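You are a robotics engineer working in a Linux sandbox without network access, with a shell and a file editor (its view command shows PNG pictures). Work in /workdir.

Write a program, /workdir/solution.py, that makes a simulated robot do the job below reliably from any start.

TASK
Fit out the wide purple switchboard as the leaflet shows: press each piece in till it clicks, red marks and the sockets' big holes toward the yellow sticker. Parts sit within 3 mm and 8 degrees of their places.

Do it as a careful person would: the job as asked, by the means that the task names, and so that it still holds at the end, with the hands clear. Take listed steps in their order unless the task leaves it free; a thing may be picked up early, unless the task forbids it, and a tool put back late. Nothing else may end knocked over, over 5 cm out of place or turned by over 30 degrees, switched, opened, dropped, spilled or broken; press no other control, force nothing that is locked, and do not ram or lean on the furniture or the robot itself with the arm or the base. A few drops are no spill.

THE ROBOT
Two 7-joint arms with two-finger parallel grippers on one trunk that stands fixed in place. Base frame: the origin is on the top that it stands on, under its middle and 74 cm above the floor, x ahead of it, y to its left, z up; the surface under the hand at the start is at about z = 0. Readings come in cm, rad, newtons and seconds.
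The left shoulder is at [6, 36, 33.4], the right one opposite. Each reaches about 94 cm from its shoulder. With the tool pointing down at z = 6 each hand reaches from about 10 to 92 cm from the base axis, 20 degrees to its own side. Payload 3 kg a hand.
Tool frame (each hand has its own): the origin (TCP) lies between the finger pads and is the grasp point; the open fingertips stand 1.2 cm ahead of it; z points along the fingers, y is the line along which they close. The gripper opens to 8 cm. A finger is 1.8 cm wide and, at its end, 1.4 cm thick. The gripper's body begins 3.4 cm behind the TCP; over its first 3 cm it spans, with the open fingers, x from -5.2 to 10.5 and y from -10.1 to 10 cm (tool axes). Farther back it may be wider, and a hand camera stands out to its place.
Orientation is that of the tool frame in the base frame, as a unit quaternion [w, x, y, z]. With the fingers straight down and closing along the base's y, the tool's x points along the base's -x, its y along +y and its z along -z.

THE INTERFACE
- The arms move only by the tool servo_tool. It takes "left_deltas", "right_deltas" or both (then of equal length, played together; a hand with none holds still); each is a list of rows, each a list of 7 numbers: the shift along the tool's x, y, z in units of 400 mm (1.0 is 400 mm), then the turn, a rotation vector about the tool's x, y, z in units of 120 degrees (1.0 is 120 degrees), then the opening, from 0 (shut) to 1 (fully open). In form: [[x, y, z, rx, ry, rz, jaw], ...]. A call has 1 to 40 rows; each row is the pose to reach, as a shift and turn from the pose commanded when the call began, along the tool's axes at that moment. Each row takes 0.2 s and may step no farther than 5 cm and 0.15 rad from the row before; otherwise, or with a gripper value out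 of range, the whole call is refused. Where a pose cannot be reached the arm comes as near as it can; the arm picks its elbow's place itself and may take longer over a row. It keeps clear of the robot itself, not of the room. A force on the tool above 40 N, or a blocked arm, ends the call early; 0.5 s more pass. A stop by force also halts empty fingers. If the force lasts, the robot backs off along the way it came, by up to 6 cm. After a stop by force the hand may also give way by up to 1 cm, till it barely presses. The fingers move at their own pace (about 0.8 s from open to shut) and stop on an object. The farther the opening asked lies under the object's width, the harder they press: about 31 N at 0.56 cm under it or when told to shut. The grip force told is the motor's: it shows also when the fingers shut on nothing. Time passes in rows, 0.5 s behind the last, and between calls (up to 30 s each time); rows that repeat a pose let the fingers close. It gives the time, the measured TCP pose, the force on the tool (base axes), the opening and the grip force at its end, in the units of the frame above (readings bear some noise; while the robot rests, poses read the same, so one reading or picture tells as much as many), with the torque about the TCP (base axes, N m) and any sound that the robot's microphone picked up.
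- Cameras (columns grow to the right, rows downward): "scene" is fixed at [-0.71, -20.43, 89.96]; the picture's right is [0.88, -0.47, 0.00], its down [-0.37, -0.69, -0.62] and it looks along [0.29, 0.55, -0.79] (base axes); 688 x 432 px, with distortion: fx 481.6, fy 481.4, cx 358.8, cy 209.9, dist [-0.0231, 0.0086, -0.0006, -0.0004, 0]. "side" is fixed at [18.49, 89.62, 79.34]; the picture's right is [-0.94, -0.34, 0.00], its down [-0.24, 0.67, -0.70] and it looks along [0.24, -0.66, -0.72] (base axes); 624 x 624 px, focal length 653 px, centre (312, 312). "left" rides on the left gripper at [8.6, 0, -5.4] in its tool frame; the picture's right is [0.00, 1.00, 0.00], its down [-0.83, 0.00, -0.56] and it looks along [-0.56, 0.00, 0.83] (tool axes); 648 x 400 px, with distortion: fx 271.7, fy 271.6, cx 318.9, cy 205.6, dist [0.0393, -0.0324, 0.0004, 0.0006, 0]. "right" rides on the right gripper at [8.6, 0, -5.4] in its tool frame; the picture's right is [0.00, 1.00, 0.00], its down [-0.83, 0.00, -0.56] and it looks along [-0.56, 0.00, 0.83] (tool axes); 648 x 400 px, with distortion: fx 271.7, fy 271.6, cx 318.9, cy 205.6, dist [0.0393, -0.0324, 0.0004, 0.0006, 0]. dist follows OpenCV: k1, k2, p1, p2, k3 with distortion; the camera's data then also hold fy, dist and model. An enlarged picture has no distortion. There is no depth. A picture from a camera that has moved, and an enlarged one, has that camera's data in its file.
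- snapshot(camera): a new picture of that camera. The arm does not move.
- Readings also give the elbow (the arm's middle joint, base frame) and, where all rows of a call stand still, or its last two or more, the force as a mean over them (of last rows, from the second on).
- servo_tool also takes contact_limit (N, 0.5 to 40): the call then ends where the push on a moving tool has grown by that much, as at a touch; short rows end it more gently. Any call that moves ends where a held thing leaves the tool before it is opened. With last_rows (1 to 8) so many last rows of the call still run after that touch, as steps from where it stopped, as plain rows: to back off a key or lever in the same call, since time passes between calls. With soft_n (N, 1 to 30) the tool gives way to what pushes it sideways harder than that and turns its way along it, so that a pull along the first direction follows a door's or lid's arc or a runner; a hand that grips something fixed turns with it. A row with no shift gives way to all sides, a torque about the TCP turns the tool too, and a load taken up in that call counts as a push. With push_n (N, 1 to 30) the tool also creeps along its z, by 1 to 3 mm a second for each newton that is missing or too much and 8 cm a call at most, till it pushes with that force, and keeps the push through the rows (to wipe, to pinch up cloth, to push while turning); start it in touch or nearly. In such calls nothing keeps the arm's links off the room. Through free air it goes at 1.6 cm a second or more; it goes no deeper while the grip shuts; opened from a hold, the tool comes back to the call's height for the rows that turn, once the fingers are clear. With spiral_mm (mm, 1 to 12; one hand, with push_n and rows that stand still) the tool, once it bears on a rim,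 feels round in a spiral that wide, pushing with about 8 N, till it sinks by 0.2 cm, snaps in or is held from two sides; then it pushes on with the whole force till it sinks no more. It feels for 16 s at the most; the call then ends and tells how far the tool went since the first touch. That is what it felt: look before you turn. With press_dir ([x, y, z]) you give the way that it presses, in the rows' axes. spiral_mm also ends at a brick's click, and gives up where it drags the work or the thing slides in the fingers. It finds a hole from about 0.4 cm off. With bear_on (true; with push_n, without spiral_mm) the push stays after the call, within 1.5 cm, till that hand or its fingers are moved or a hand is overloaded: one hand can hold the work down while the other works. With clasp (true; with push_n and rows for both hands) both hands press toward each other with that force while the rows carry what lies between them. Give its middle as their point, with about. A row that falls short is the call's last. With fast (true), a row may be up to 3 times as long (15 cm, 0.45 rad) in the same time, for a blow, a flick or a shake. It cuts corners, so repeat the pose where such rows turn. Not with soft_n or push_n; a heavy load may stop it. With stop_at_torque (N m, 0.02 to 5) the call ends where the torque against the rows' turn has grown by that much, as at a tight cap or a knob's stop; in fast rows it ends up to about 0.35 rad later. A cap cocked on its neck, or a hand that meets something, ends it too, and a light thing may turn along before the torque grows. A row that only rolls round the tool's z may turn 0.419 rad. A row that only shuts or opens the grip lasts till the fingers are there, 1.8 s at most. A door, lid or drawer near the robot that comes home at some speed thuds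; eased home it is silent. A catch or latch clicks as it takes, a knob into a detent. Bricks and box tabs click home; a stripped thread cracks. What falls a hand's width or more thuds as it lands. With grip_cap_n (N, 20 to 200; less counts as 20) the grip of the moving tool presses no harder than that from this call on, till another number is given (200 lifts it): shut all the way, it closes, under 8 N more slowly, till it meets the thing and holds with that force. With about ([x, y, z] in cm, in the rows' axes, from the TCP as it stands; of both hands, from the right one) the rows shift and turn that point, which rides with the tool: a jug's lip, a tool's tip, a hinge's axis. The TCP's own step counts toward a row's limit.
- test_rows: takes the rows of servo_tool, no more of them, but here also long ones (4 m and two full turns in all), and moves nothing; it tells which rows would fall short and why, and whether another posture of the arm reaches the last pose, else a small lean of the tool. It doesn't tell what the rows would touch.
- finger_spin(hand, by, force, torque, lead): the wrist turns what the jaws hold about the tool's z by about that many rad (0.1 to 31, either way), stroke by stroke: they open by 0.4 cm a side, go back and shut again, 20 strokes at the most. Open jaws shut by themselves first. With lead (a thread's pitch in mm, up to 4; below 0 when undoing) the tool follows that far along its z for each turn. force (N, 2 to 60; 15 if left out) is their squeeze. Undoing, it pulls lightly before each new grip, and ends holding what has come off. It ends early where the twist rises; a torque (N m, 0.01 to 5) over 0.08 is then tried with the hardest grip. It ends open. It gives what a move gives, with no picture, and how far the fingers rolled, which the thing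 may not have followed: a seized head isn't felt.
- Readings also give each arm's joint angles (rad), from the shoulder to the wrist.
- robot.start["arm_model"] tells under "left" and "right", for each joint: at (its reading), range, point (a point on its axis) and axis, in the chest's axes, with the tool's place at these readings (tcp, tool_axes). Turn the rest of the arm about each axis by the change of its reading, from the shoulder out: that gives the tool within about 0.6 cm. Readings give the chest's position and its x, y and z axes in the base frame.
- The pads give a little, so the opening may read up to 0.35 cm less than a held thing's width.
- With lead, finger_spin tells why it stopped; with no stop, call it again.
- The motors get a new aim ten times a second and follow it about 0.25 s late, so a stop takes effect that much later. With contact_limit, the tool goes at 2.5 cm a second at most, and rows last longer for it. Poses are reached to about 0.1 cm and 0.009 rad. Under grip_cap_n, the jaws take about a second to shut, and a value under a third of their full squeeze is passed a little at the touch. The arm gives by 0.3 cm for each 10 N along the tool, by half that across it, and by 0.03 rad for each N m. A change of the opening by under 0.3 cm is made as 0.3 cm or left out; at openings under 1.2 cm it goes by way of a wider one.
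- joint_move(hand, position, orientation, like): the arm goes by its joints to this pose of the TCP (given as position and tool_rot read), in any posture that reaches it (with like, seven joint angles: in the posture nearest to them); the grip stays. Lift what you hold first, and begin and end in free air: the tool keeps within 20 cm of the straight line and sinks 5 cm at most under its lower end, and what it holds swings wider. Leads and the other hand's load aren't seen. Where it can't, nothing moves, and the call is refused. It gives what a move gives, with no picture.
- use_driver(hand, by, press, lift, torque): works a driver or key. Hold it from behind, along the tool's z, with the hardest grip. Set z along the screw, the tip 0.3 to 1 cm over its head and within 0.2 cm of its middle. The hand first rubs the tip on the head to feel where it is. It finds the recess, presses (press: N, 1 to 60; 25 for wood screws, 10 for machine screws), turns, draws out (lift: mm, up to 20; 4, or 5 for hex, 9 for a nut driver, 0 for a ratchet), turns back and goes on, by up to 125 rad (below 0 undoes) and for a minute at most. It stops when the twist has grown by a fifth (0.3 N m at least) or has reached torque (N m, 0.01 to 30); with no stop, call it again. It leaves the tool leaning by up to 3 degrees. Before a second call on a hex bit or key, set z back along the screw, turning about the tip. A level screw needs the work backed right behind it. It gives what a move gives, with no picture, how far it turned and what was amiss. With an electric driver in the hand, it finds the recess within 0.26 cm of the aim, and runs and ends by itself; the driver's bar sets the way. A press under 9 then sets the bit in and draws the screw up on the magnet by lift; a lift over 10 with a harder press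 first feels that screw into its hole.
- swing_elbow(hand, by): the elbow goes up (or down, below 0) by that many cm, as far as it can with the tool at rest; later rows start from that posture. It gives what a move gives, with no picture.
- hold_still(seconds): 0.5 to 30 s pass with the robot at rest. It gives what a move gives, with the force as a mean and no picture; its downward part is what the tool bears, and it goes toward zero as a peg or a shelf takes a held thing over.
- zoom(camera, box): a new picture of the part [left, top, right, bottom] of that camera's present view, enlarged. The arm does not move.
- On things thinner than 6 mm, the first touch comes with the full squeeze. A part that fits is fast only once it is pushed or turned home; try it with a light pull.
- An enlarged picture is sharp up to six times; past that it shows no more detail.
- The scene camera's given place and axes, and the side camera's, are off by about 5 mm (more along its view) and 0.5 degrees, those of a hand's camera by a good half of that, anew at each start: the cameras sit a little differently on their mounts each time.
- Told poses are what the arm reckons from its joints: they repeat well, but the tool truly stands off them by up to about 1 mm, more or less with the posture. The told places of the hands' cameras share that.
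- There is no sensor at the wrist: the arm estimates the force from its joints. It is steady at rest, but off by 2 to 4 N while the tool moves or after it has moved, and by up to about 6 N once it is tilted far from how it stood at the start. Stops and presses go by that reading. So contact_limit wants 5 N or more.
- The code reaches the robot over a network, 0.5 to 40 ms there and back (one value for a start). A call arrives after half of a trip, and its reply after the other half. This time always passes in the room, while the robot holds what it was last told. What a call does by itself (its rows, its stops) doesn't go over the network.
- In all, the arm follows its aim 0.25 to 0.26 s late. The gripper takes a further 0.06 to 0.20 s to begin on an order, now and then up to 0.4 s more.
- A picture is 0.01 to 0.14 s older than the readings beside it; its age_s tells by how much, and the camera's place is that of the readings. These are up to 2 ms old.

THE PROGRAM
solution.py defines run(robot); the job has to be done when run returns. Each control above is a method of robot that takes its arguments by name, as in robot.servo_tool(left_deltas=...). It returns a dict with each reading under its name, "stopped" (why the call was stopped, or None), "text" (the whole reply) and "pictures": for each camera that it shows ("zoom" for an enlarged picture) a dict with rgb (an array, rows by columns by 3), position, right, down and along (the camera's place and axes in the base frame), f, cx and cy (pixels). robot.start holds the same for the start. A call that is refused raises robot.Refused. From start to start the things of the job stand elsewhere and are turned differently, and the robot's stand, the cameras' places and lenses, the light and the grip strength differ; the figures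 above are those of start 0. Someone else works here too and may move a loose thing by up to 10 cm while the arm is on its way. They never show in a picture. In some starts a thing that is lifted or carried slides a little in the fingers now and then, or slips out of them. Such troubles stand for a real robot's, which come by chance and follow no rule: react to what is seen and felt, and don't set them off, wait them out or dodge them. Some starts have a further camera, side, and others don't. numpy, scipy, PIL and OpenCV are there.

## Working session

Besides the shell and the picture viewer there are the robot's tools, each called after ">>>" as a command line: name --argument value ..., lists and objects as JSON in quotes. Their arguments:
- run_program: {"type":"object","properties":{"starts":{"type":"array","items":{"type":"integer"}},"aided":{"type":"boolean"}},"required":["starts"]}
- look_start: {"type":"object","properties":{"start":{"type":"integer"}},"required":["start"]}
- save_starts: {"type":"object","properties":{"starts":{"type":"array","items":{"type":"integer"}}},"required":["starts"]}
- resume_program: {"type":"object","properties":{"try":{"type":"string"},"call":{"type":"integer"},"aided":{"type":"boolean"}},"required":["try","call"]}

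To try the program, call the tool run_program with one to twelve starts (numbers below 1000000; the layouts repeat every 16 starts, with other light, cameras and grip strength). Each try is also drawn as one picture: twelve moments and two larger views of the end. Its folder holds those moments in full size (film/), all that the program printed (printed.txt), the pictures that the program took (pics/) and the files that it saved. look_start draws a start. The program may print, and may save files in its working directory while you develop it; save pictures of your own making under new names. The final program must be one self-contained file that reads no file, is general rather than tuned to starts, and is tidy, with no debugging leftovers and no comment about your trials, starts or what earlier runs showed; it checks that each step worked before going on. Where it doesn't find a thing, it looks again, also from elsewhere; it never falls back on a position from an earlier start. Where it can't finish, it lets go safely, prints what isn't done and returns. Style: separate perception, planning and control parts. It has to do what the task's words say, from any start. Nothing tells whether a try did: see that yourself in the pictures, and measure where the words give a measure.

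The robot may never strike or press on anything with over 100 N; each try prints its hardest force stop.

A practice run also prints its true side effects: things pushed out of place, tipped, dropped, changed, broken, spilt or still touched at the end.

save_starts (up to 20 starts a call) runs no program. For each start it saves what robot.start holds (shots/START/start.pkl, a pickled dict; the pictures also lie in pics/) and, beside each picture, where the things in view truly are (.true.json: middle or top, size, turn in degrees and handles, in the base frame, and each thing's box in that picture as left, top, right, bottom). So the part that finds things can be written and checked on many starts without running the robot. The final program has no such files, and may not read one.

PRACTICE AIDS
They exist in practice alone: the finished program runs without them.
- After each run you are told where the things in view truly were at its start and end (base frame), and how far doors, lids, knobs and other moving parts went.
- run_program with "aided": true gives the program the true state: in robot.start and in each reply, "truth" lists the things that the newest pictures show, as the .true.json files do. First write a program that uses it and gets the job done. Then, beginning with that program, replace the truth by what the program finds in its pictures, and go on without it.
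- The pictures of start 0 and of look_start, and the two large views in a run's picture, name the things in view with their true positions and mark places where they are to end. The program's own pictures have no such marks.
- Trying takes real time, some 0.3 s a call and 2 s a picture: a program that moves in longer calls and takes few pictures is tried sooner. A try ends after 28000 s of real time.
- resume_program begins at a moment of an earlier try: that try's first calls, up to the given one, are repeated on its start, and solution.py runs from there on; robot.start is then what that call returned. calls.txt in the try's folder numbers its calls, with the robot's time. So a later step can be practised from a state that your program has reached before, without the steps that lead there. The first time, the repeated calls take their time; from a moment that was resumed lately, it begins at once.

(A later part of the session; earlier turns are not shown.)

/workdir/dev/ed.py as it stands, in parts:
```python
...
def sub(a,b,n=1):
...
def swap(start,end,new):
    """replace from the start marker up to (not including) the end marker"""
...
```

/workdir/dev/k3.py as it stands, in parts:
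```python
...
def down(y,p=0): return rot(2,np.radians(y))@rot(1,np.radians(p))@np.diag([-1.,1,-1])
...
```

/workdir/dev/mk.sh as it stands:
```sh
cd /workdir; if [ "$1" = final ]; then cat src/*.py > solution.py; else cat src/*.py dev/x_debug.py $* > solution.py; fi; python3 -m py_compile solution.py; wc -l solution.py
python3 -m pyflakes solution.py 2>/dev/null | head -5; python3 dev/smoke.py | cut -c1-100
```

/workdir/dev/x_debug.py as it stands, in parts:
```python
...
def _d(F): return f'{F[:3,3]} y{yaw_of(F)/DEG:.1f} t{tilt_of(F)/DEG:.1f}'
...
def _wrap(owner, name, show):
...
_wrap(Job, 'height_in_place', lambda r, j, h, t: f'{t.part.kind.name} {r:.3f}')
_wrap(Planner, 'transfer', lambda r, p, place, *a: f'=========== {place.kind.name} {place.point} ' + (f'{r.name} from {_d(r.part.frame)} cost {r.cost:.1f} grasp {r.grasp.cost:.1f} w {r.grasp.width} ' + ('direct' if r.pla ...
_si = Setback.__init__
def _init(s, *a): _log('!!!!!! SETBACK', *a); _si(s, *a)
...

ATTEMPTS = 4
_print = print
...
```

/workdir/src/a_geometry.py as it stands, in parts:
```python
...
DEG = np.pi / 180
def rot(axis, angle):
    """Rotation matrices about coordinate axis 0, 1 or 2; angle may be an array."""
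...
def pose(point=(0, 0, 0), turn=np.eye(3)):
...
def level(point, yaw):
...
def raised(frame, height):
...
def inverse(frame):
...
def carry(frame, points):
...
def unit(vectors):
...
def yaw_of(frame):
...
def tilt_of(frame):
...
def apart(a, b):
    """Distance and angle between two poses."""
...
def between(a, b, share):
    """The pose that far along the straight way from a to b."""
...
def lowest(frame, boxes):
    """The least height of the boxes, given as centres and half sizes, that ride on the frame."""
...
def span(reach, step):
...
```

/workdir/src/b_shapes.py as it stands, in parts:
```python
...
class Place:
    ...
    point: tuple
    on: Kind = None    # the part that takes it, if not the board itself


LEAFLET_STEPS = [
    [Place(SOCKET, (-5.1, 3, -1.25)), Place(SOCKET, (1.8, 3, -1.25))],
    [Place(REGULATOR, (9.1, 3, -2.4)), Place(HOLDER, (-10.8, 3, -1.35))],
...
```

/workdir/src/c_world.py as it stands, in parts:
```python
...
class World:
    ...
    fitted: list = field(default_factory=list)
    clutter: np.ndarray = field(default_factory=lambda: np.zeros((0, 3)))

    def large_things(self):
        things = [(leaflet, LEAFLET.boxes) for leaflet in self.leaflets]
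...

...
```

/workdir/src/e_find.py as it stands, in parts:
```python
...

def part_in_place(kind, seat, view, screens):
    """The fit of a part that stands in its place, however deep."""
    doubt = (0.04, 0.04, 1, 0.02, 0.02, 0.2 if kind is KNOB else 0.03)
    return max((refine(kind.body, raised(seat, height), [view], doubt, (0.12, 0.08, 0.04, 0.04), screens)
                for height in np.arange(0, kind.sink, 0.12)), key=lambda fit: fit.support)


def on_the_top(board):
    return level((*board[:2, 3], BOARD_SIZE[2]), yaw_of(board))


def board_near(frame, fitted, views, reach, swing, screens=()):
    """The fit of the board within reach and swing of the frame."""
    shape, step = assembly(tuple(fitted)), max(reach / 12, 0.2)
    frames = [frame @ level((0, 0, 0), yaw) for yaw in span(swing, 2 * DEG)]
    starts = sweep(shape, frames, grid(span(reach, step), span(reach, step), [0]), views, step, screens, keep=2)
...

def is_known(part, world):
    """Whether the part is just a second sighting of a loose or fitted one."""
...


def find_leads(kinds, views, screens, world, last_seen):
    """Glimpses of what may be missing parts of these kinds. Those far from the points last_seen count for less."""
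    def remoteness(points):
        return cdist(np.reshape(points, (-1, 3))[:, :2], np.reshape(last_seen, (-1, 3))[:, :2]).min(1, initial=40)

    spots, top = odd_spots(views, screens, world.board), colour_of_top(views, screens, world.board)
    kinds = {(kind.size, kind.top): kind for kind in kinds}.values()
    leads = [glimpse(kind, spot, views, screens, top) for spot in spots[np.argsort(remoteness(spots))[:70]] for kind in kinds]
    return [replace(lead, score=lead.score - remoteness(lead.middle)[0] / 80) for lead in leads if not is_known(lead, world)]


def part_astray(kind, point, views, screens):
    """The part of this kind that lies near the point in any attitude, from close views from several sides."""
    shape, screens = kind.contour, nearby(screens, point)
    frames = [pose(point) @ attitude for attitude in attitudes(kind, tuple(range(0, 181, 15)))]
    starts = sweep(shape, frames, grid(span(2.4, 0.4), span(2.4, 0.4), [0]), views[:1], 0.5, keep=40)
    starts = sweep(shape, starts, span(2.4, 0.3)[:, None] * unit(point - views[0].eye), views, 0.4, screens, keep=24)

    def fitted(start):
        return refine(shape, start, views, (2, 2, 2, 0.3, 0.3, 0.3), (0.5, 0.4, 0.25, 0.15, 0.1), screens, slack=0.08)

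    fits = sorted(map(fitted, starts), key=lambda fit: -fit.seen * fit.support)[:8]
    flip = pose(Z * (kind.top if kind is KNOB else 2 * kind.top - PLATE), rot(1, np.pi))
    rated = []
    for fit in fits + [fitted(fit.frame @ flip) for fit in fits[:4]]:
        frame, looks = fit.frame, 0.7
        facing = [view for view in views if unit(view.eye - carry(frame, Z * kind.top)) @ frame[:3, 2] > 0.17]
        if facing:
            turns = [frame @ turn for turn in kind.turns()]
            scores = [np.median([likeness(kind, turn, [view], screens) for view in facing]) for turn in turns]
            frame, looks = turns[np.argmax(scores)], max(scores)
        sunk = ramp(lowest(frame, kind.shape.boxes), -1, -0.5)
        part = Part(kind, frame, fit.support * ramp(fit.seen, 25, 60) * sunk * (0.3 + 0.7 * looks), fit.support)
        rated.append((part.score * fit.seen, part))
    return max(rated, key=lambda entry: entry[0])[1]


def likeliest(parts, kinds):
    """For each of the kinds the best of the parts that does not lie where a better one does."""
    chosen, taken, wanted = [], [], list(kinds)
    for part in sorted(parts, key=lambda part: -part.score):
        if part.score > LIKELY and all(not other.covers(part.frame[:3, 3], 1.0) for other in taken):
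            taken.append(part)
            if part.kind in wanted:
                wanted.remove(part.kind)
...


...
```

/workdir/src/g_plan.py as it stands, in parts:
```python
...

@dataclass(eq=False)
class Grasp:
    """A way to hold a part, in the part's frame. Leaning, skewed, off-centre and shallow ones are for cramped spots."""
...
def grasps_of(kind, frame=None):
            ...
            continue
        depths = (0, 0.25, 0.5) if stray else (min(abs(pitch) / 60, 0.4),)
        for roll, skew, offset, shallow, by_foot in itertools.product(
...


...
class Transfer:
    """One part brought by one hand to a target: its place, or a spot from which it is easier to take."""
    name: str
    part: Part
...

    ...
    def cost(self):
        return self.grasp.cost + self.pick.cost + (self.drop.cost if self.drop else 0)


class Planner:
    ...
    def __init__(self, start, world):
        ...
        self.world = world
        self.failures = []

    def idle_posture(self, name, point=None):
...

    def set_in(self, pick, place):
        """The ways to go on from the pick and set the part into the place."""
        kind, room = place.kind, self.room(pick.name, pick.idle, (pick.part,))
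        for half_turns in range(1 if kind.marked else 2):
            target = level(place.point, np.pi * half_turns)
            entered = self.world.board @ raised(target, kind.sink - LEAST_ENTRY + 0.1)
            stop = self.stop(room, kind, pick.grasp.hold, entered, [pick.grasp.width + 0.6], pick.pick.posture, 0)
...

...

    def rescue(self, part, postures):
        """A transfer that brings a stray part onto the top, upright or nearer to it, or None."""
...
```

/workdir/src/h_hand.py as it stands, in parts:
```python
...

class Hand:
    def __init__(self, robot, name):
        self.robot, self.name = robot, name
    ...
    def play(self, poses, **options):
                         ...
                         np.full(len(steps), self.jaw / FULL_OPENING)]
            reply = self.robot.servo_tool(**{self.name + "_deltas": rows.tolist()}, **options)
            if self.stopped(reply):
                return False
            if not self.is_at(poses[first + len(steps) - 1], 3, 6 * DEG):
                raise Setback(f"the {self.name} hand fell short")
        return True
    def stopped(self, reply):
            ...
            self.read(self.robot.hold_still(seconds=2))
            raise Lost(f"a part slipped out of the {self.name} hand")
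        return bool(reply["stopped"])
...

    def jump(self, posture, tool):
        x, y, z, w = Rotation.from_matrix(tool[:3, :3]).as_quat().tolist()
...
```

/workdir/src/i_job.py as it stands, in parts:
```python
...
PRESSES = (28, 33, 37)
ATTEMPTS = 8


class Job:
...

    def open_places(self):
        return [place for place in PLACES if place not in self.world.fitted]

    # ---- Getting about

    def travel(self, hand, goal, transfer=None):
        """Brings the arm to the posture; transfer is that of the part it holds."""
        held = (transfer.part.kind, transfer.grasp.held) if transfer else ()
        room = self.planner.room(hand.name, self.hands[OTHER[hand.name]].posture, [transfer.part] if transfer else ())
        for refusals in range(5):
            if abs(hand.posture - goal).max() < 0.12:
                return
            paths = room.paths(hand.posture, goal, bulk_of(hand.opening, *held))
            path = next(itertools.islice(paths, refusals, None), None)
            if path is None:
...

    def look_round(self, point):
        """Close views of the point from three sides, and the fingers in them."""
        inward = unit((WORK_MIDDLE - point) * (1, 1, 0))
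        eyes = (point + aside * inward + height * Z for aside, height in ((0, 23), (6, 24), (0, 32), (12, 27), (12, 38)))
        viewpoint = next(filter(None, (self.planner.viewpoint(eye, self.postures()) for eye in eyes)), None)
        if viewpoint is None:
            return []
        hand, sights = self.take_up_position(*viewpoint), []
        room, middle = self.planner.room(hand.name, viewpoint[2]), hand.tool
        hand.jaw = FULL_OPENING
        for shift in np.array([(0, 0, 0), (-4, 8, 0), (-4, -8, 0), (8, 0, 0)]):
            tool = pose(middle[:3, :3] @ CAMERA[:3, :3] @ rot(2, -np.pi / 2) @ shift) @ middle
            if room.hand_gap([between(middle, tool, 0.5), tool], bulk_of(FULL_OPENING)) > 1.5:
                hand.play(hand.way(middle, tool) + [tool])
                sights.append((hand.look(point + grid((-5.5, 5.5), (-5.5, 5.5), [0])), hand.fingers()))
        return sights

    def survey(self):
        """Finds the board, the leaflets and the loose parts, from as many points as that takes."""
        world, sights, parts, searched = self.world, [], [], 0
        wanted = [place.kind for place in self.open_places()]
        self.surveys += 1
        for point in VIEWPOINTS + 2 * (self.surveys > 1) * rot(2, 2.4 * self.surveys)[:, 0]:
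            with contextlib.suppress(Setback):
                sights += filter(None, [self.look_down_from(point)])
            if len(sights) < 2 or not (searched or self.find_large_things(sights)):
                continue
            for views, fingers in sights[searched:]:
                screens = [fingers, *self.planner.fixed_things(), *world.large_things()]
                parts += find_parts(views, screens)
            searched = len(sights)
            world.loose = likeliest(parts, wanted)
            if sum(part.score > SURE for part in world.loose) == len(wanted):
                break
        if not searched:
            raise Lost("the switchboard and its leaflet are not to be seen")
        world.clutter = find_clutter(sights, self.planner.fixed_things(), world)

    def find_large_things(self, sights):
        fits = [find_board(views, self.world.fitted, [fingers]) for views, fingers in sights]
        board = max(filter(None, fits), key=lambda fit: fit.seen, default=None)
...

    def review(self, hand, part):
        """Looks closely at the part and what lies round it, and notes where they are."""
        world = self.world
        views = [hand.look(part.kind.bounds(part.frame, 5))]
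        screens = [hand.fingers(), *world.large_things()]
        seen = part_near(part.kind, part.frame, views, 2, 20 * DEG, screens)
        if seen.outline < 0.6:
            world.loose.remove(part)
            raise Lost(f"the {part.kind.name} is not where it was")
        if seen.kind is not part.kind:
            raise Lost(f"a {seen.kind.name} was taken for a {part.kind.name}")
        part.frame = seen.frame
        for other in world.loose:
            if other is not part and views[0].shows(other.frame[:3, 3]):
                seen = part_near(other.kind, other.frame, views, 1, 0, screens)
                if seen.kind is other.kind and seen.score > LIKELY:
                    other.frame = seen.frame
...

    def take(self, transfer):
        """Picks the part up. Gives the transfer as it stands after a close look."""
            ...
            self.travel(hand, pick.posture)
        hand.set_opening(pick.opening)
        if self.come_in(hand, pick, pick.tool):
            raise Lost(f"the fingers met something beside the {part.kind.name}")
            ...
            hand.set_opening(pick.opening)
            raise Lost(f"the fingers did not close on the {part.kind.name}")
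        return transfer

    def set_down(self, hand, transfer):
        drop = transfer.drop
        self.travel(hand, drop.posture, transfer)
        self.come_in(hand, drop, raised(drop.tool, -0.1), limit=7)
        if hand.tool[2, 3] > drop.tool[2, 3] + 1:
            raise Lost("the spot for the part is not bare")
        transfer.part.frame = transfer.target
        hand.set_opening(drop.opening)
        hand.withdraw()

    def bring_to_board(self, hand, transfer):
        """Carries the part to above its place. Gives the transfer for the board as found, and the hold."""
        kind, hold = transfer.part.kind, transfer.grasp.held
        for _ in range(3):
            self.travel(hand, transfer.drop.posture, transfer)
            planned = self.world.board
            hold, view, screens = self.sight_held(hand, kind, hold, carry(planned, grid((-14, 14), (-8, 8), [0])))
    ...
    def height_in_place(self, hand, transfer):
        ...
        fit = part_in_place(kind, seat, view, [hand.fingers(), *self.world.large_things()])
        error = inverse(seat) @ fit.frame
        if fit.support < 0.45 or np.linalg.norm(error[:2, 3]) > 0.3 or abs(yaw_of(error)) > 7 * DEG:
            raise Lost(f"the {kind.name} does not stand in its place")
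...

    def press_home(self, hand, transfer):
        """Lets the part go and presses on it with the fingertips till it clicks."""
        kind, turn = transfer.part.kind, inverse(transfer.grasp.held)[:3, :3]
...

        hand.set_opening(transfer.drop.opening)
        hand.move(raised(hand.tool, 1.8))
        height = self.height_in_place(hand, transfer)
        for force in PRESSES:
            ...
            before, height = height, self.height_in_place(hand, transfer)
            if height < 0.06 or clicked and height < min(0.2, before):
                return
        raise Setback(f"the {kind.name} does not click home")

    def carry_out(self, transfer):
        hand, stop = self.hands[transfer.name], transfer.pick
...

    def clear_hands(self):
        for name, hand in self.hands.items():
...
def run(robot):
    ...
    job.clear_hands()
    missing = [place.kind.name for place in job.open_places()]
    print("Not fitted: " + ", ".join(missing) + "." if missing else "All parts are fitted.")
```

View /tmp/m.png

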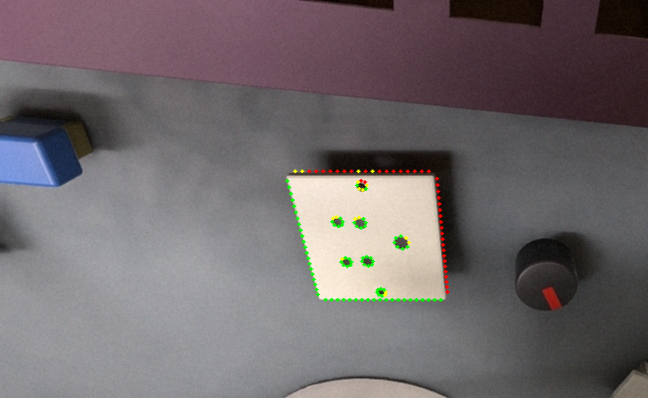

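```bash
cd /workdir/dev; python3 - <<'E'
from ed import *
# ---------- perception
swap('def part_in_place(kind','def on_the_top(','''def part_in_place(kind, seat, view, screens):
    """The fit of a part that stands in its place, however deep; if that is poor, of one that leans in it."""
    doubt = (0.04, 0.04, 1, 0.02, 0.02, 0.2 if kind is KNOB else 0.03)
    best = max((refine(kind.body, raised(seat, height), [view], doubt, (0.12, 0.08, 0.04, 0.04), screens)
                for height in np.arange(0, kind.sink, 0.12)), key=lambda fit: fit.support)
    if best.support > 0.65:
        return best
    starts = [raised(seat, kind.sink - depth) @ pose(turn=rot(axis, lean * DEG))
              for depth, axis, lean in itertools.product((0.3, 0.55, 0.8), (0, 1), (-10, 10))]
    leaning = max((refine(kind.body, start, [view], (0.1, 0.1, 0.5, 0.1, 0.1, 0.05), (0.25, 0.15, 0.08, 0.04), screens)
                   for start in starts), key=lambda fit: fit.support)
    return leaning if leaning.support > best.support + 0.15 else best


''')
swap('def part_astray(','def likeliest(','''def part_astray(kind, point, views, screens):
    """The part of this kind that lies near the point in any attitude, from close views from several sides."""
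    shape, screens = kind.contour, nearby(screens, point)
    frames, starts = [pose(point) @ attitude for attitude in attitudes(kind, tuple(range(0, 181, 15)))], []
    for view in (views[0], views[-1]):
        across = sweep(shape, frames, grid(span(2.4, 0.4), span(2.4, 0.4), [0]), [view], 0.5, keep=40)
        starts += sweep(shape, across, span(2.4, 0.3)[:, None] * unit(point - view.eye), views, 0.4, screens, keep=16)

    def fitted(start, doubt=(2, 2, 2, 0.3, 0.3, 0.3)):
        return refine(shape, start, views, doubt, (0.5, 0.4, 0.25, 0.15, 0.1), screens, slack=0.08)

    fits = sorted(map(fitted, starts), key=lambda fit: -fit.seen * fit.support)[:8]
    flip = pose(Z * (kind.top if kind is KNOB else 2 * kind.top - PLATE), rot(1, np.pi))
    fits += [fitted(fit.frame @ flip) for fit in fits[:4]]
    fits += [fitted(level(carry(fit.frame, Z * kind.top) * (1, 1, 0), yaw_of(fit.frame)), LYING)
             for fit in fits if tilt_of(fit.frame) < 20 * DEG and abs(fit.frame[2, 3]) < 0.7]
    rated = []
    for fit in fits:
        frame, looks = fit.frame, 0.7
        facing = [view for view in views if unit(view.eye - carry(frame, Z * kind.top)) @ frame[:3, 2] > 0.17]
        if facing:
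            turns = [frame @ turn for turn in kind.turns()]
            scores = [np.median([likeness(kind, turn, [view], screens) for view in facing]) for turn in turns]
            frame, looks = turns[np.argmax(scores)], max(scores)
        if facing and kind is KNOB:
            frame = refine(kind.shape, frame, facing, [0.001] * 5 + [0.3], (0.3, 0.15, 0.1), screens, frame[:3, :3]).frame
        afloat = ramp(lowest(frame, kind.shape.boxes), -1, -0.5)
        part = Part(kind, frame, fit.support * ramp(fit.seen, 25, 60) * afloat * (0.3 + 0.7 * looks), fit.support)
        rated.append((part.score * fit.seen * (1 if part.stray else 1.2), part))
    return max(rated, key=lambda entry: entry[0])[1]


''')
sub("leads = [glimpse(kind, spot, views, screens, top) for spot in spots[np.argsort(remoteness(spots))[:70]] for kind in kinds]",
    "leads = [glimpse(kind, spot, views, screens, top) for spot in spots[np.argsort(remoteness(spots))[:120]] for kind in kinds]")
# ---------- planning
sub('''        self.failures = []
''','''        self.failures = []    # pairs of a hand and a pose at which it had a setback
        self.pressed = []     # places in which a stray part was pressed as it stood
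''')
sub("depths = (0, 0.25, 0.5) if stray","depths = (0, 0.25, 0.5, 0.72) if stray")
sub('''    def set_in(self, pick, place):
        """The ways to go on from the pick and set the part into the place."""
        kind, room = place.kind, self.room(pick.name, pick.idle, (pick.part,))
        for half_turns in range(1 if kind.marked else 2):
            target = level(place.point, np.pi * half_turns)
            entered''','''    def set_in(self, pick, place):
        """The ways to go on from the pick and set the part into the place."""
        kind, room = place.kind, self.room(pick.name, pick.idle, (pick.part,))
        for target in place.targets():
            entered''')
sub('''    on: Kind = None    # the part that takes it, if not the board itself
''','''    on: Kind = None    # the part that takes it, if not the board itself

    def targets(self):
        return [level(self.point, yaw) for yaw in ((0,) if self.kind.marked else (0, np.pi))]
''')
swap('''    def rescue(self, part, postures):''',None,'''    def pressing(self, part, postures):
        """If the stray part stands in an open place of its kind, the right way round: how to press it home there."""
        places = [place for place in self.world.open_places() if place.kind is part.kind and self.pressed.count(place) < 2]
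        for place, target in ((place, target) for place in places for target in place.targets()):
            if stands_in(part.kind, self.world.board @ target, part.frame):
                ways = []
                for name, grasp in itertools.product(OTHER, FITTING_GRASPS[part.kind]):
                    idle = self.idle_posture(OTHER[name], part.frame[:3, 3])
                    stop = self.stop(self.room(name, idle, (part,)), part.kind, grasp.hold,
                                     self.world.board @ raised(target, part.kind.sink), [grasp.width + 0.6], postures[name], 0)
                    ways += [Transfer(name, part, grasp, idle, None, target, stop, place)] if stop else []
                return min(ways, key=lambda way: way.cost, default=None)
        return None

    def rescue(self, part, postures):
        """A transfer that presses a stray part home, or brings it onto the top, upright or nearer to it; or None."""
        return (self.pressing(part, postures)
                or next(filter(None, map(self.aside, self.picks(part, postures, grasps_of(part.kind, part.frame)))), None)
                or self.clearing(part, postures))

    def next_transfer(self, places, postures, working):
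        """What to do next toward filling the places, stray parts first; or None."""
        rescues = (self.rescue(part, postures) for part in self.world.loose if part.stray)
        transfers = (self.transfer(place, postures, working) for place in places)
        return next(filter(None, itertools.chain(rescues, transfers)), None)
''')
sub('''    """One part brought by one hand to a target: its place, or a spot from which it is easier to take."""''',
'''    """One part brought by one hand to a target: its place, or a spot from which it is easier to take.
    There is no pick if the part stands in its place already."""''')
sub("return self.grasp.cost + self.pick.cost + (self.drop.cost if self.drop else 0)","return self.grasp.cost + sum(stop.cost for stop in (self.pick, self.drop) if stop)")
sub('''@dataclass
class World:''','''def stands_in(kind, seat, frame):
    """Whether a part at the frame is in the place with this seat, upright and the right way round."""
    error = inverse(seat) @ frame
    return (np.linalg.norm(error[:2, 3]) < 0.45 and error[2, 3] < kind.sink - 0.1
            and abs(yaw_of(error)) < 7 * DEG and tilt_of(error) < 16 * DEG)


@dataclass
class World:''')
sub('''    def large_things(self):''','''    def open_places(self):
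        return [place for place in PLACES if place not in self.fitted]

    def missing_kinds(self):
        """The kinds of which fewer parts are known than are still wanted."""
        wanted, known = [place.kind for place in self.open_places()], [part.kind for part in self.loose]
        return [kind for kind in KINDS if wanted.count(kind) > known.count(kind)]

    def lose(self, part, point):
        """Forgets where the part is, but for a point near which to look for it."""
        self.loose = [other for other in self.loose if other is not part]
        self.last_seen.append(point)

    def large_things(self):''')
sub('''    clutter: np.ndarray = field(''','''    last_seen: list = field(default_factory=list)
    clutter: np.ndarray = field(''')
sub('''def find_leads(kinds, views, screens, world, last_seen):
    """Glimpses of what may be missing parts of these kinds. Those far from the points last_seen count for less."""''','''def find_leads(views, screens, world):
    """Glimpses of what may be the missing parts. Those far from where one was last seen count for less."""''')
sub("np.reshape(last_seen, (-1, 3))","np.reshape(world.last_seen, (-1, 3))")
sub("kind for kind in kinds}.values()","kind for kind in world.missing_kinds()}.values()")
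# ---------- hand
sub('''            reply = self.robot.servo_tool(**{self.name + "_deltas": rows.tolist()}, **options)
''','''            try:
                reply = self.robot.servo_tool(**{self.name + "_deltas": rows.tolist()}, **options)
            except self.robot.Refused as refusal:
                raise Setback(f"a move of the {self.name} hand was refused: {refusal}") from refusal
''')
# ---------- job
sub('''    def open_places(self):
        return [place for place in PLACES if place not in self.world.fitted]

    # ---- Getting''','''    # ---- Getting''')
sub("ATTEMPTS = 8\n","ATTEMPTS = 10         # setbacks in a row after which the job is given up\n")
swap('    def look_round(self, point):','    def find_large_things(','''    def look_round(self, point):
        """Close views of the point from above and from three sides."""
        inward = unit((WORK_MIDDLE - point) * (1, 1, 0))
        eyes = (point + aside * inward + height * Z for aside, height in ((0, 23), (6, 24), (0, 32), (12, 27), (12, 38)))
        viewpoint = next(filter(None, (self.planner.viewpoint(eye, self.postures()) for eye in eyes)), None)
        if viewpoint is None:
            return []
        hand, views = self.take_up_position(*viewpoint), []
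        room, middle = self.planner.room(hand.name, viewpoint[2]), hand.tool
        hand.jaw = FULL_OPENING
        for shift in np.array([(0, 0, 0), (-4, 8, 0), (-4, -8, 0), (8, 0, 0)]):
            tool = pose(middle[:3, :3] @ CAMERA[:3, :3] @ rot(2, -np.pi / 2) @ shift) @ middle
            if (room.hand_gap([between(middle, tool, 0.5), tool], bulk_of(FULL_OPENING)) > 1.5
                    and room.best_posture([middle, tool], hand.posture)[1] < np.inf):
                with contextlib.suppress(Setback):
                    hand.play(hand.way(middle, tool) + [tool])
                views.append(hand.look(point + grid((-5.5, 5.5), (-5.5, 5.5), [0])))
        return views

    def overviews(self):
        """Looks down from one point after another. Once the board and the leaflets are found, it yields
        each time the new views with the things that hide some of them, and all that it has seen."""
        sights, told = [], 0
        self.surveys += 1
        for point in VIEWPOINTS + 2 * (self.surveys > 1) * rot(2, 2.4 * self.surveys)[:, 0]:
            with contextlib.suppress(Setback):
                sights += filter(None, [self.look_down_from(point)])
            if len(sights) > max(told, 1) and (told or self.find_large_things(sights)):
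                things = self.planner.fixed_things() + self.world.large_things()
                yield [(views, [fingers] + things) for views, fingers in sights[told:]], sights
                told = len(sights)
        if not told:
            raise Lost("the switchboard and its leaflet are not to be seen")

    def survey(self):
        """Finds the board, the leaflets and the loose parts, from as many points as that takes."""
        world, parts = self.world, []
        for new, sights in self.overviews():
            parts += [part for views, screens in new for part in find_parts(views, screens)]
            world.loose = likeliest(parts, [place.kind for place in world.open_places()])
            world.clutter = find_clutter(sights, self.planner.fixed_things(), world)
            if not world.missing_kinds() and all(part.score > SURE for part in world.loose):
                return

    def search(self):
        """Checks that the things are where they were, and looks for the parts that are not."""
        world, leads, examined = self.world, [], []
        for new, sights in self.overviews():
            if len(new) == len(sights):
                for part in list(world.loose):
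                    if part.stray or has_gone(part, new):
                        world.lose(part, part.middle)
                leads = [Part(BLANK, pose(point), 0.45) for point in world.last_seen]
            if world.missing_kinds():
                leads += [lead for views, screens in new for lead in find_leads(views, screens + world.small_things(), world)]
            for lead in sorted(leads, key=lambda lead: -lead.score):
                fresh = all(np.linalg.norm((lead.middle - point)[:2]) > 2 for point in examined)
                if world.missing_kinds() and fresh and len(examined) < 2 * len(sights) and lead.score > 0.15:
                    examined.append(lead.middle)
                    self.examine(lead.middle)
            if not world.missing_kinds():
                world.last_seen = []
                return

    def examine(self, point):
        """Looks closely for a missing part near the point, whichever way it lies, and notes it."""
        world, views = self.world, []
        with contextlib.suppress(Setback):
            views = self.look_round(point)
        if len(views) > 1:
            screens = world.large_things() + world.small_things()
            part = max((part_astray(kind, point, views, screens) for kind in world.missing_kinds()), key=lambda part: part.score)
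            if part.score > 0.55 and not is_known(part, world):
                world.loose.append(part)

''')
sub('''def is_known(part, world):''','''def has_gone(part, sights):
    """Whether views that should show the part do not. A sight is the views from one point with their screens."""
    corners, scores = part.kind.bounds(part.frame), []
    for views, screens in sights:
        if np.any([visible(corners, view, screens) for view in views], axis=0).all():
            seen = part_near(part.kind, part.frame, views, 0.6, 0, screens)
            scores.append(max(seen.outline - 0.15, seen.score) * (apart(seen.frame, part.frame)[0] < 1))
    return max(scores, default=1) < 0.35


def is_known(part, world):''')
swap('    def review(self, hand, part):','        for other in world.loose:','''    def review(self, hand, part):
        """Looks closely at the part and what lies round it, and notes where they are."""
        world = self.world
        views = [hand.look(part.kind.bounds(part.frame, 5))]
        screens = [hand.fingers(), *world.large_things()]
        if part.stray:
            fit = refine(part.kind.contour, part.frame, views, (0.2, 0.2, 0.1, 0.03, 0.03, 0.05), (0.4, 0.25, 0.15, 0.1),
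                         screens, slack=0.08)
            seen = Part(part.kind, fit.frame, fit.support if fit.seen else 1)
        else:
            seen = part_near(part.kind, part.frame, views, 2, 20 * DEG, screens)
        if seen.kind is not part.kind or seen.score < 0.4 and (part.stray or seen.outline < 0.6):
            world.lose(part, part.middle)
            raise Lost(f"the {part.kind.name} is not where it was")
        part.frame = seen.frame
''')
sub("            if other is not part and views[0].shows(other.frame[:3, 3]):","            if other is not part and not other.stray and views[0].shows(other.frame[:3, 3]):")
swap('    def take(self, transfer):','        hand.set_opening(pick.opening)\n        if self.come_in','''    def approach(self, transfer):
        """Goes to above the part. Gives the transfer as it stands after a close look."""
        hand, part = self.take_up_position(transfer.name, transfer.pick.posture, transfer.idle), transfer.part
        self.review(hand, part)
        transfer = self.planner.renewed(transfer, hand.posture)
        if transfer is None:
            raise Setback(f"the {part.kind.name} has to be taken in another way")
        if abs(hand.posture - transfer.pick.posture).max() > 0.6:
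            self.travel(hand, transfer.pick.posture)
        return transfer

    def take(self, hand, transfer):
        pick, grasp, part = transfer.pick, transfer.grasp, transfer.part
''')
sub('''            raise Lost(f"the fingers did not close on the {part.kind.name}")
        return transfer
''','''            raise Lost(f"the fingers did not close on the {part.kind.name}")
        hand.withdraw()
''')
swap('    def set_down(self, hand, transfer):','    def bring_to_board(','''    def set_down(self, hand, transfer):
        """Puts the held part on the top. If it lay astray, a look tells how it has come to rest."""
        drop, part = transfer.drop, transfer.part
        self.travel(hand, drop.posture, transfer)
        self.come_in(hand, drop, raised(drop.tool, -0.1), limit=7)
        if hand.tool[2, 3] > drop.tool[2, 3] + 1:
            self.world.clutter = np.vstack([self.world.clutter, transfer.target[:3, 3]])
            raise Lost("the spot for the part is not bare")
        hand.set_opening(drop.opening)
        hand.withdraw()
        stray, part.frame = part.stray, transfer.target
        if stray:
            self.world.lose(part, part.middle)
            self.examine(part.middle)

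''')
swap('''        error = inverse(seat) @ fit.frame
''','    def press_home(','''        if fit.support < 0.45 or not stands_in(kind, seat, fit.frame):
            raise Lost(f"the {kind.name} does not stand in its place")
        error = inverse(seat) @ fit.frame
        return error[2, 3] + max(tilt_of(error) - 3 * DEG, 0) * max(kind.size) / 2

''')
sub('''        """Lets the part go and presses on it with the fingertips till it clicks."""''','''        """Presses on the part in its place with the fingertips till it clicks."""''')
sub('''        hand.set_opening(transfer.drop.opening)
        hand.move(raised(hand.tool, 1.8))
        height = self.height_in_place''','''        height = self.height_in_place''')
sub('''            if height < 0.06 or clicked and height < min(0.2, before):
                return
''','''            if height < 0.06 or clicked and height < min(0.2, before):
                self.world.loose.remove(transfer.part)
                self.world.fitted.append(transfer.place)
                return
''')
swap('    def carry_out(self, transfer):','    def clear_hands(','''    def fit(self, hand, transfer):
        """Brings the held part to its place, lets it go there and presses it home."""
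        transfer, hold = self.bring_to_board(hand, transfer)
        self.set_in(hand, transfer, hold)
        hand.set_opening(transfer.drop.opening)
        hand.move(raised(hand.tool, 1.8))
        self.press_home(hand, transfer)

    def fit_as_it_stands(self, hand, transfer):
        self.planner.pressed.append(transfer.place)
        self.take_up_position(transfer.name, transfer.drop.posture, transfer.idle)
        hand.set_opening(transfer.drop.opening)
        view = hand.look(carry(self.world.board, grid((-14, 14), (-8, 8), [0])))
        self.sight_board(view, [hand.fingers(), *self.world.small_things()])
        self.come_in(hand, transfer.drop, raised(transfer.drop.tool, 1.5))
        self.press_home(hand, transfer)

    def carry_out(self, transfer):
        hand, stop, touched = self.hands[transfer.name], transfer.pick or transfer.drop, not transfer.pick
        try:
            if transfer.pick:
                transfer, touched = self.approach(transfer), True
                self.take(hand, transfer)
                stop = transfer.drop
                (self.fit if transfer.place else self.set_down)(hand, transfer)
            else:
                self.fit_as_it_stands(hand, transfer)
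            hand.withdraw()
        except Setback as setback:
            if not isinstance(setback, Slipped):
                self.planner.failures.append((transfer.name, stop.tool))
            if touched:
                self.free_hand(hand, transfer)
            raise

    def free_hand(self, hand, transfer):
        """Backs out of whatever the hand was doing and puts down what it holds."""
        for _ in range(3):
            if not hand.holds():
                break
            with contextlib.suppress(Setback):
                hand.withdraw()
                way = self.planner.aside(transfer)
                if way:
                    return self.set_down(hand, way)
        if hand.holds():
            with contextlib.suppress(Setback):
                hand.lower_and_let_go()
        self.world.lose(transfer.part, self.resting_point(hand.tool[:3, 3]))
        with contextlib.suppress(Setback):
            hand.withdraw()

    def resting_point(self, point):
        """Where a part that is let go at the point comes down."""
        aboard = (abs(carry(inverse(self.world.board), point)[:2]) < np.divide(BOARD_SIZE[:2], 2)).all()
        return np.r_[point[:2], 1 + BOARD_SIZE[2] * aboard]

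    # ---- The whole

    def do_step(self, step):
        """Fills the places of one step of the leaflet."""
        setbacks, moves, unsure = 0, 0, False
        while places := [place for place in step if place not in self.world.fitted]:
            fitted = len(self.world.fitted)
            try:
                if unsure or self.world.missing_kinds() and self.world.last_seen:
                    self.search()
                transfer = self.planner.next_transfer(places, self.postures(), self.working)
                if transfer is None:
                    raise Lost(f"no {places[0].kind.name} is to be seen where it can be taken")
                self.carry_out(transfer)
                unsure = False
            except Setback as setback:
                print(f"Setback: {setback}.")
                setbacks, unsure = setbacks + 1, isinstance(setback, Lost)
            setbacks, moves = (0, 0) if len(self.world.fitted) > fitted else (setbacks, moves + 1)
            if setbacks == ATTEMPTS or moves == 3 * ATTEMPTS:
                raise Setback(f"the {places[0].kind.name} cannot be brought to its place")

    def do(self):
        self.rise()
        self.survey()
        for step in LEAFLET_STEPS:
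            self.do_step(step)

''')
sub("job.open_places()","job.world.open_places()")
sub('''class Hand:
''','''class Slipped(Lost):
    """A part has left the fingers."""


class Hand:
''')
sub('raise Lost(f"a part slipped out of','raise Slipped(f"a part slipped out of')
sub('''    def jump(self, posture, tool):''','''    def lower_and_let_go(self):
        """Sets what it holds on whatever lies straight below."""
        self.way_out = [raised(self.tool, max(TRAVEL_HEIGHT - self.tool[2, 3], 0))]
        self.feel_toward(raised(self.tool, 1.5 - self.tool[2, 3]), limit=7, step=0.3)
        self.set_opening(self.opening + 1)

    def jump(self, posture, tool):''')
s=open('x_debug.py').read()
s=s[:s.index("_wrap(Planner, 'transfer'")]+'''_wrap(Planner, 'next_transfer', lambda r, p, places, *a: '=========== ' + (f'{r.part.kind.name} {(r.place or places[0]).point} {r.name} from {_d(r.part.frame)} cost {r.cost:.1f} grasp {r.grasp.cost:.1f} w {r.grasp.width:.1f} p{r.grasp.pitch/DEG:.0f} r{r.grasp.roll/DEG:.0f} sh{r.grasp.shallow} ' + (('direct' if r.pick else 'PRESS') if r.place else 'STAGE ' + _d(r.target)) if r else 'NONE'))
_wrap(_G, 'part_astray', lambda r, kind, point, views, s: f'{kind.name} near {point} views {len(views)}: {_d(r.frame)} score {r.score:.2f} sup {r.outline:.2f}')
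_wrap(_G, 'find_leads', lambda r, *a: ' '.join(f'{l.score:.2f}{l.middle.round(0)}' for l in sorted(r, key=lambda l: -l.score)[:4]))
_wrap(_G, 'has_gone', lambda r, p, s: r and f'{p.kind.name} {_d(p.frame)}')
_wrap(Job, 'search', lambda r, j: f'missing {[k.name for k in j.world.missing_kinds()]}')
'''+s[s.index("_si = Setback.__init__"):s.index("ATTEMPTS = 4")]+'''ATTEMPTS = 7
_print = print
def print(*a, **k):
    if not str(a[0]).startswith('Setback'): _print(*a, **k)
'''
open('x_debug.py','w').write(s)
E
cd ..; bash dev/mk.sh; cat dev/smoke.py
```

```text
2254 solution.py
Stopping: the left hand fell short.
Not fitted: socket, socket, regulator, fuse holder, switch, switch, switch, switch, switch, blank, n
"""Runs solution.py against a mock that returns start pictures; catches early crashes only."""
import os,pickle,runpy,sys,numpy as np
os.makedirs('/tmp/smoke',exist_ok=True); os.chdir('/tmp/smoke')
class Done(BaseException): pass
class R:
    class Refused(Exception): pass
    def __init__(s): s.start=pickle.load(open('/workdir/shots/0/start.pkl','rb')); s.n=0
    def __getattr__(s,k):
        def f(**kw):
            s.n+=1
            if s.n>12: raise Done
            return {**s.start,'pictures':{'zoom':s.start['pictures']['left']}}
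        return f
try: runpy.run_path('/workdir/solution.py')['run'](R())
except Done: print('smoke ok')
```

```bash
cd /workdir; ls; ls src dev; wc -l src/*.py; ls runs | tail -20; cat dev/mk.sh
```

```text
__pycache__
dev
pics
runs
shots
show.py
solution.py
src
start0
dev:
base.py
cal.py
dd.py
ed.py
geo1.py
j1.py
j2.py
j3.py
j4.py
j5.py
j6.py
j7.py
k1.py
k2.py
k3.py
kin.py
lib.py
mk.sh
mont.py
mount0.pkl
mount1.pkl
plan16.sh
s1.py
sa.py
sel.sh
sg.py
smoke.py
st.py
t1.py
t10.py
t11.py
t12.py
t13.py
t14.py
t15.py
t16.py
t17.py
t18.py
t19.py
t2.py
t20.py
t21.py
t22.py
t23.py
t24.py
t25.py
t26.py
t27.py
t28.py
t29.py
t3.py
t4.py
t5.py
t6.py
t7.py
t8.py
t9.py
truth.py
x_clear.py
x_debug.py
x_drop.py
x_slide.py
x_survey.py
xbase.py

src:
a_geometry.py
b_shapes.py
c_world.py
d_edges.py
e_find.py
f_reach.py
g_plan.py
h_hand.py
i_job.py
   107 src/a_geometry.py
   303 src/b_shapes.py
    58 src/c_world.py
   190 src/d_edges.py
   403 src/e_find.py
    98 src/f_reach.py
   440 src/g_plan.py
   147 src/h_hand.py
   433 src/i_job.py
  2179 total
022_start3
022_start5
022_start7
023_start0
023_start10
023_start2
023_start4
023_start5
023_start6
023_start8
023_start9
024_start4
024_start7
024_start9
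025_start4
025_start9
026_start12
026_start15
026_start2
026_start5
cd /workdir; if [ "$1" = final ]; then cat src/*.py > solution.py; else cat src/*.py dev/x_debug.py $* > solution.py; fi; python3 -m py_compile solution.py; wc -l solution.py
python3 -m pyflakes solution.py 2>/dev/null | head -5; python3 dev/smoke.py | cut -c1-100
```

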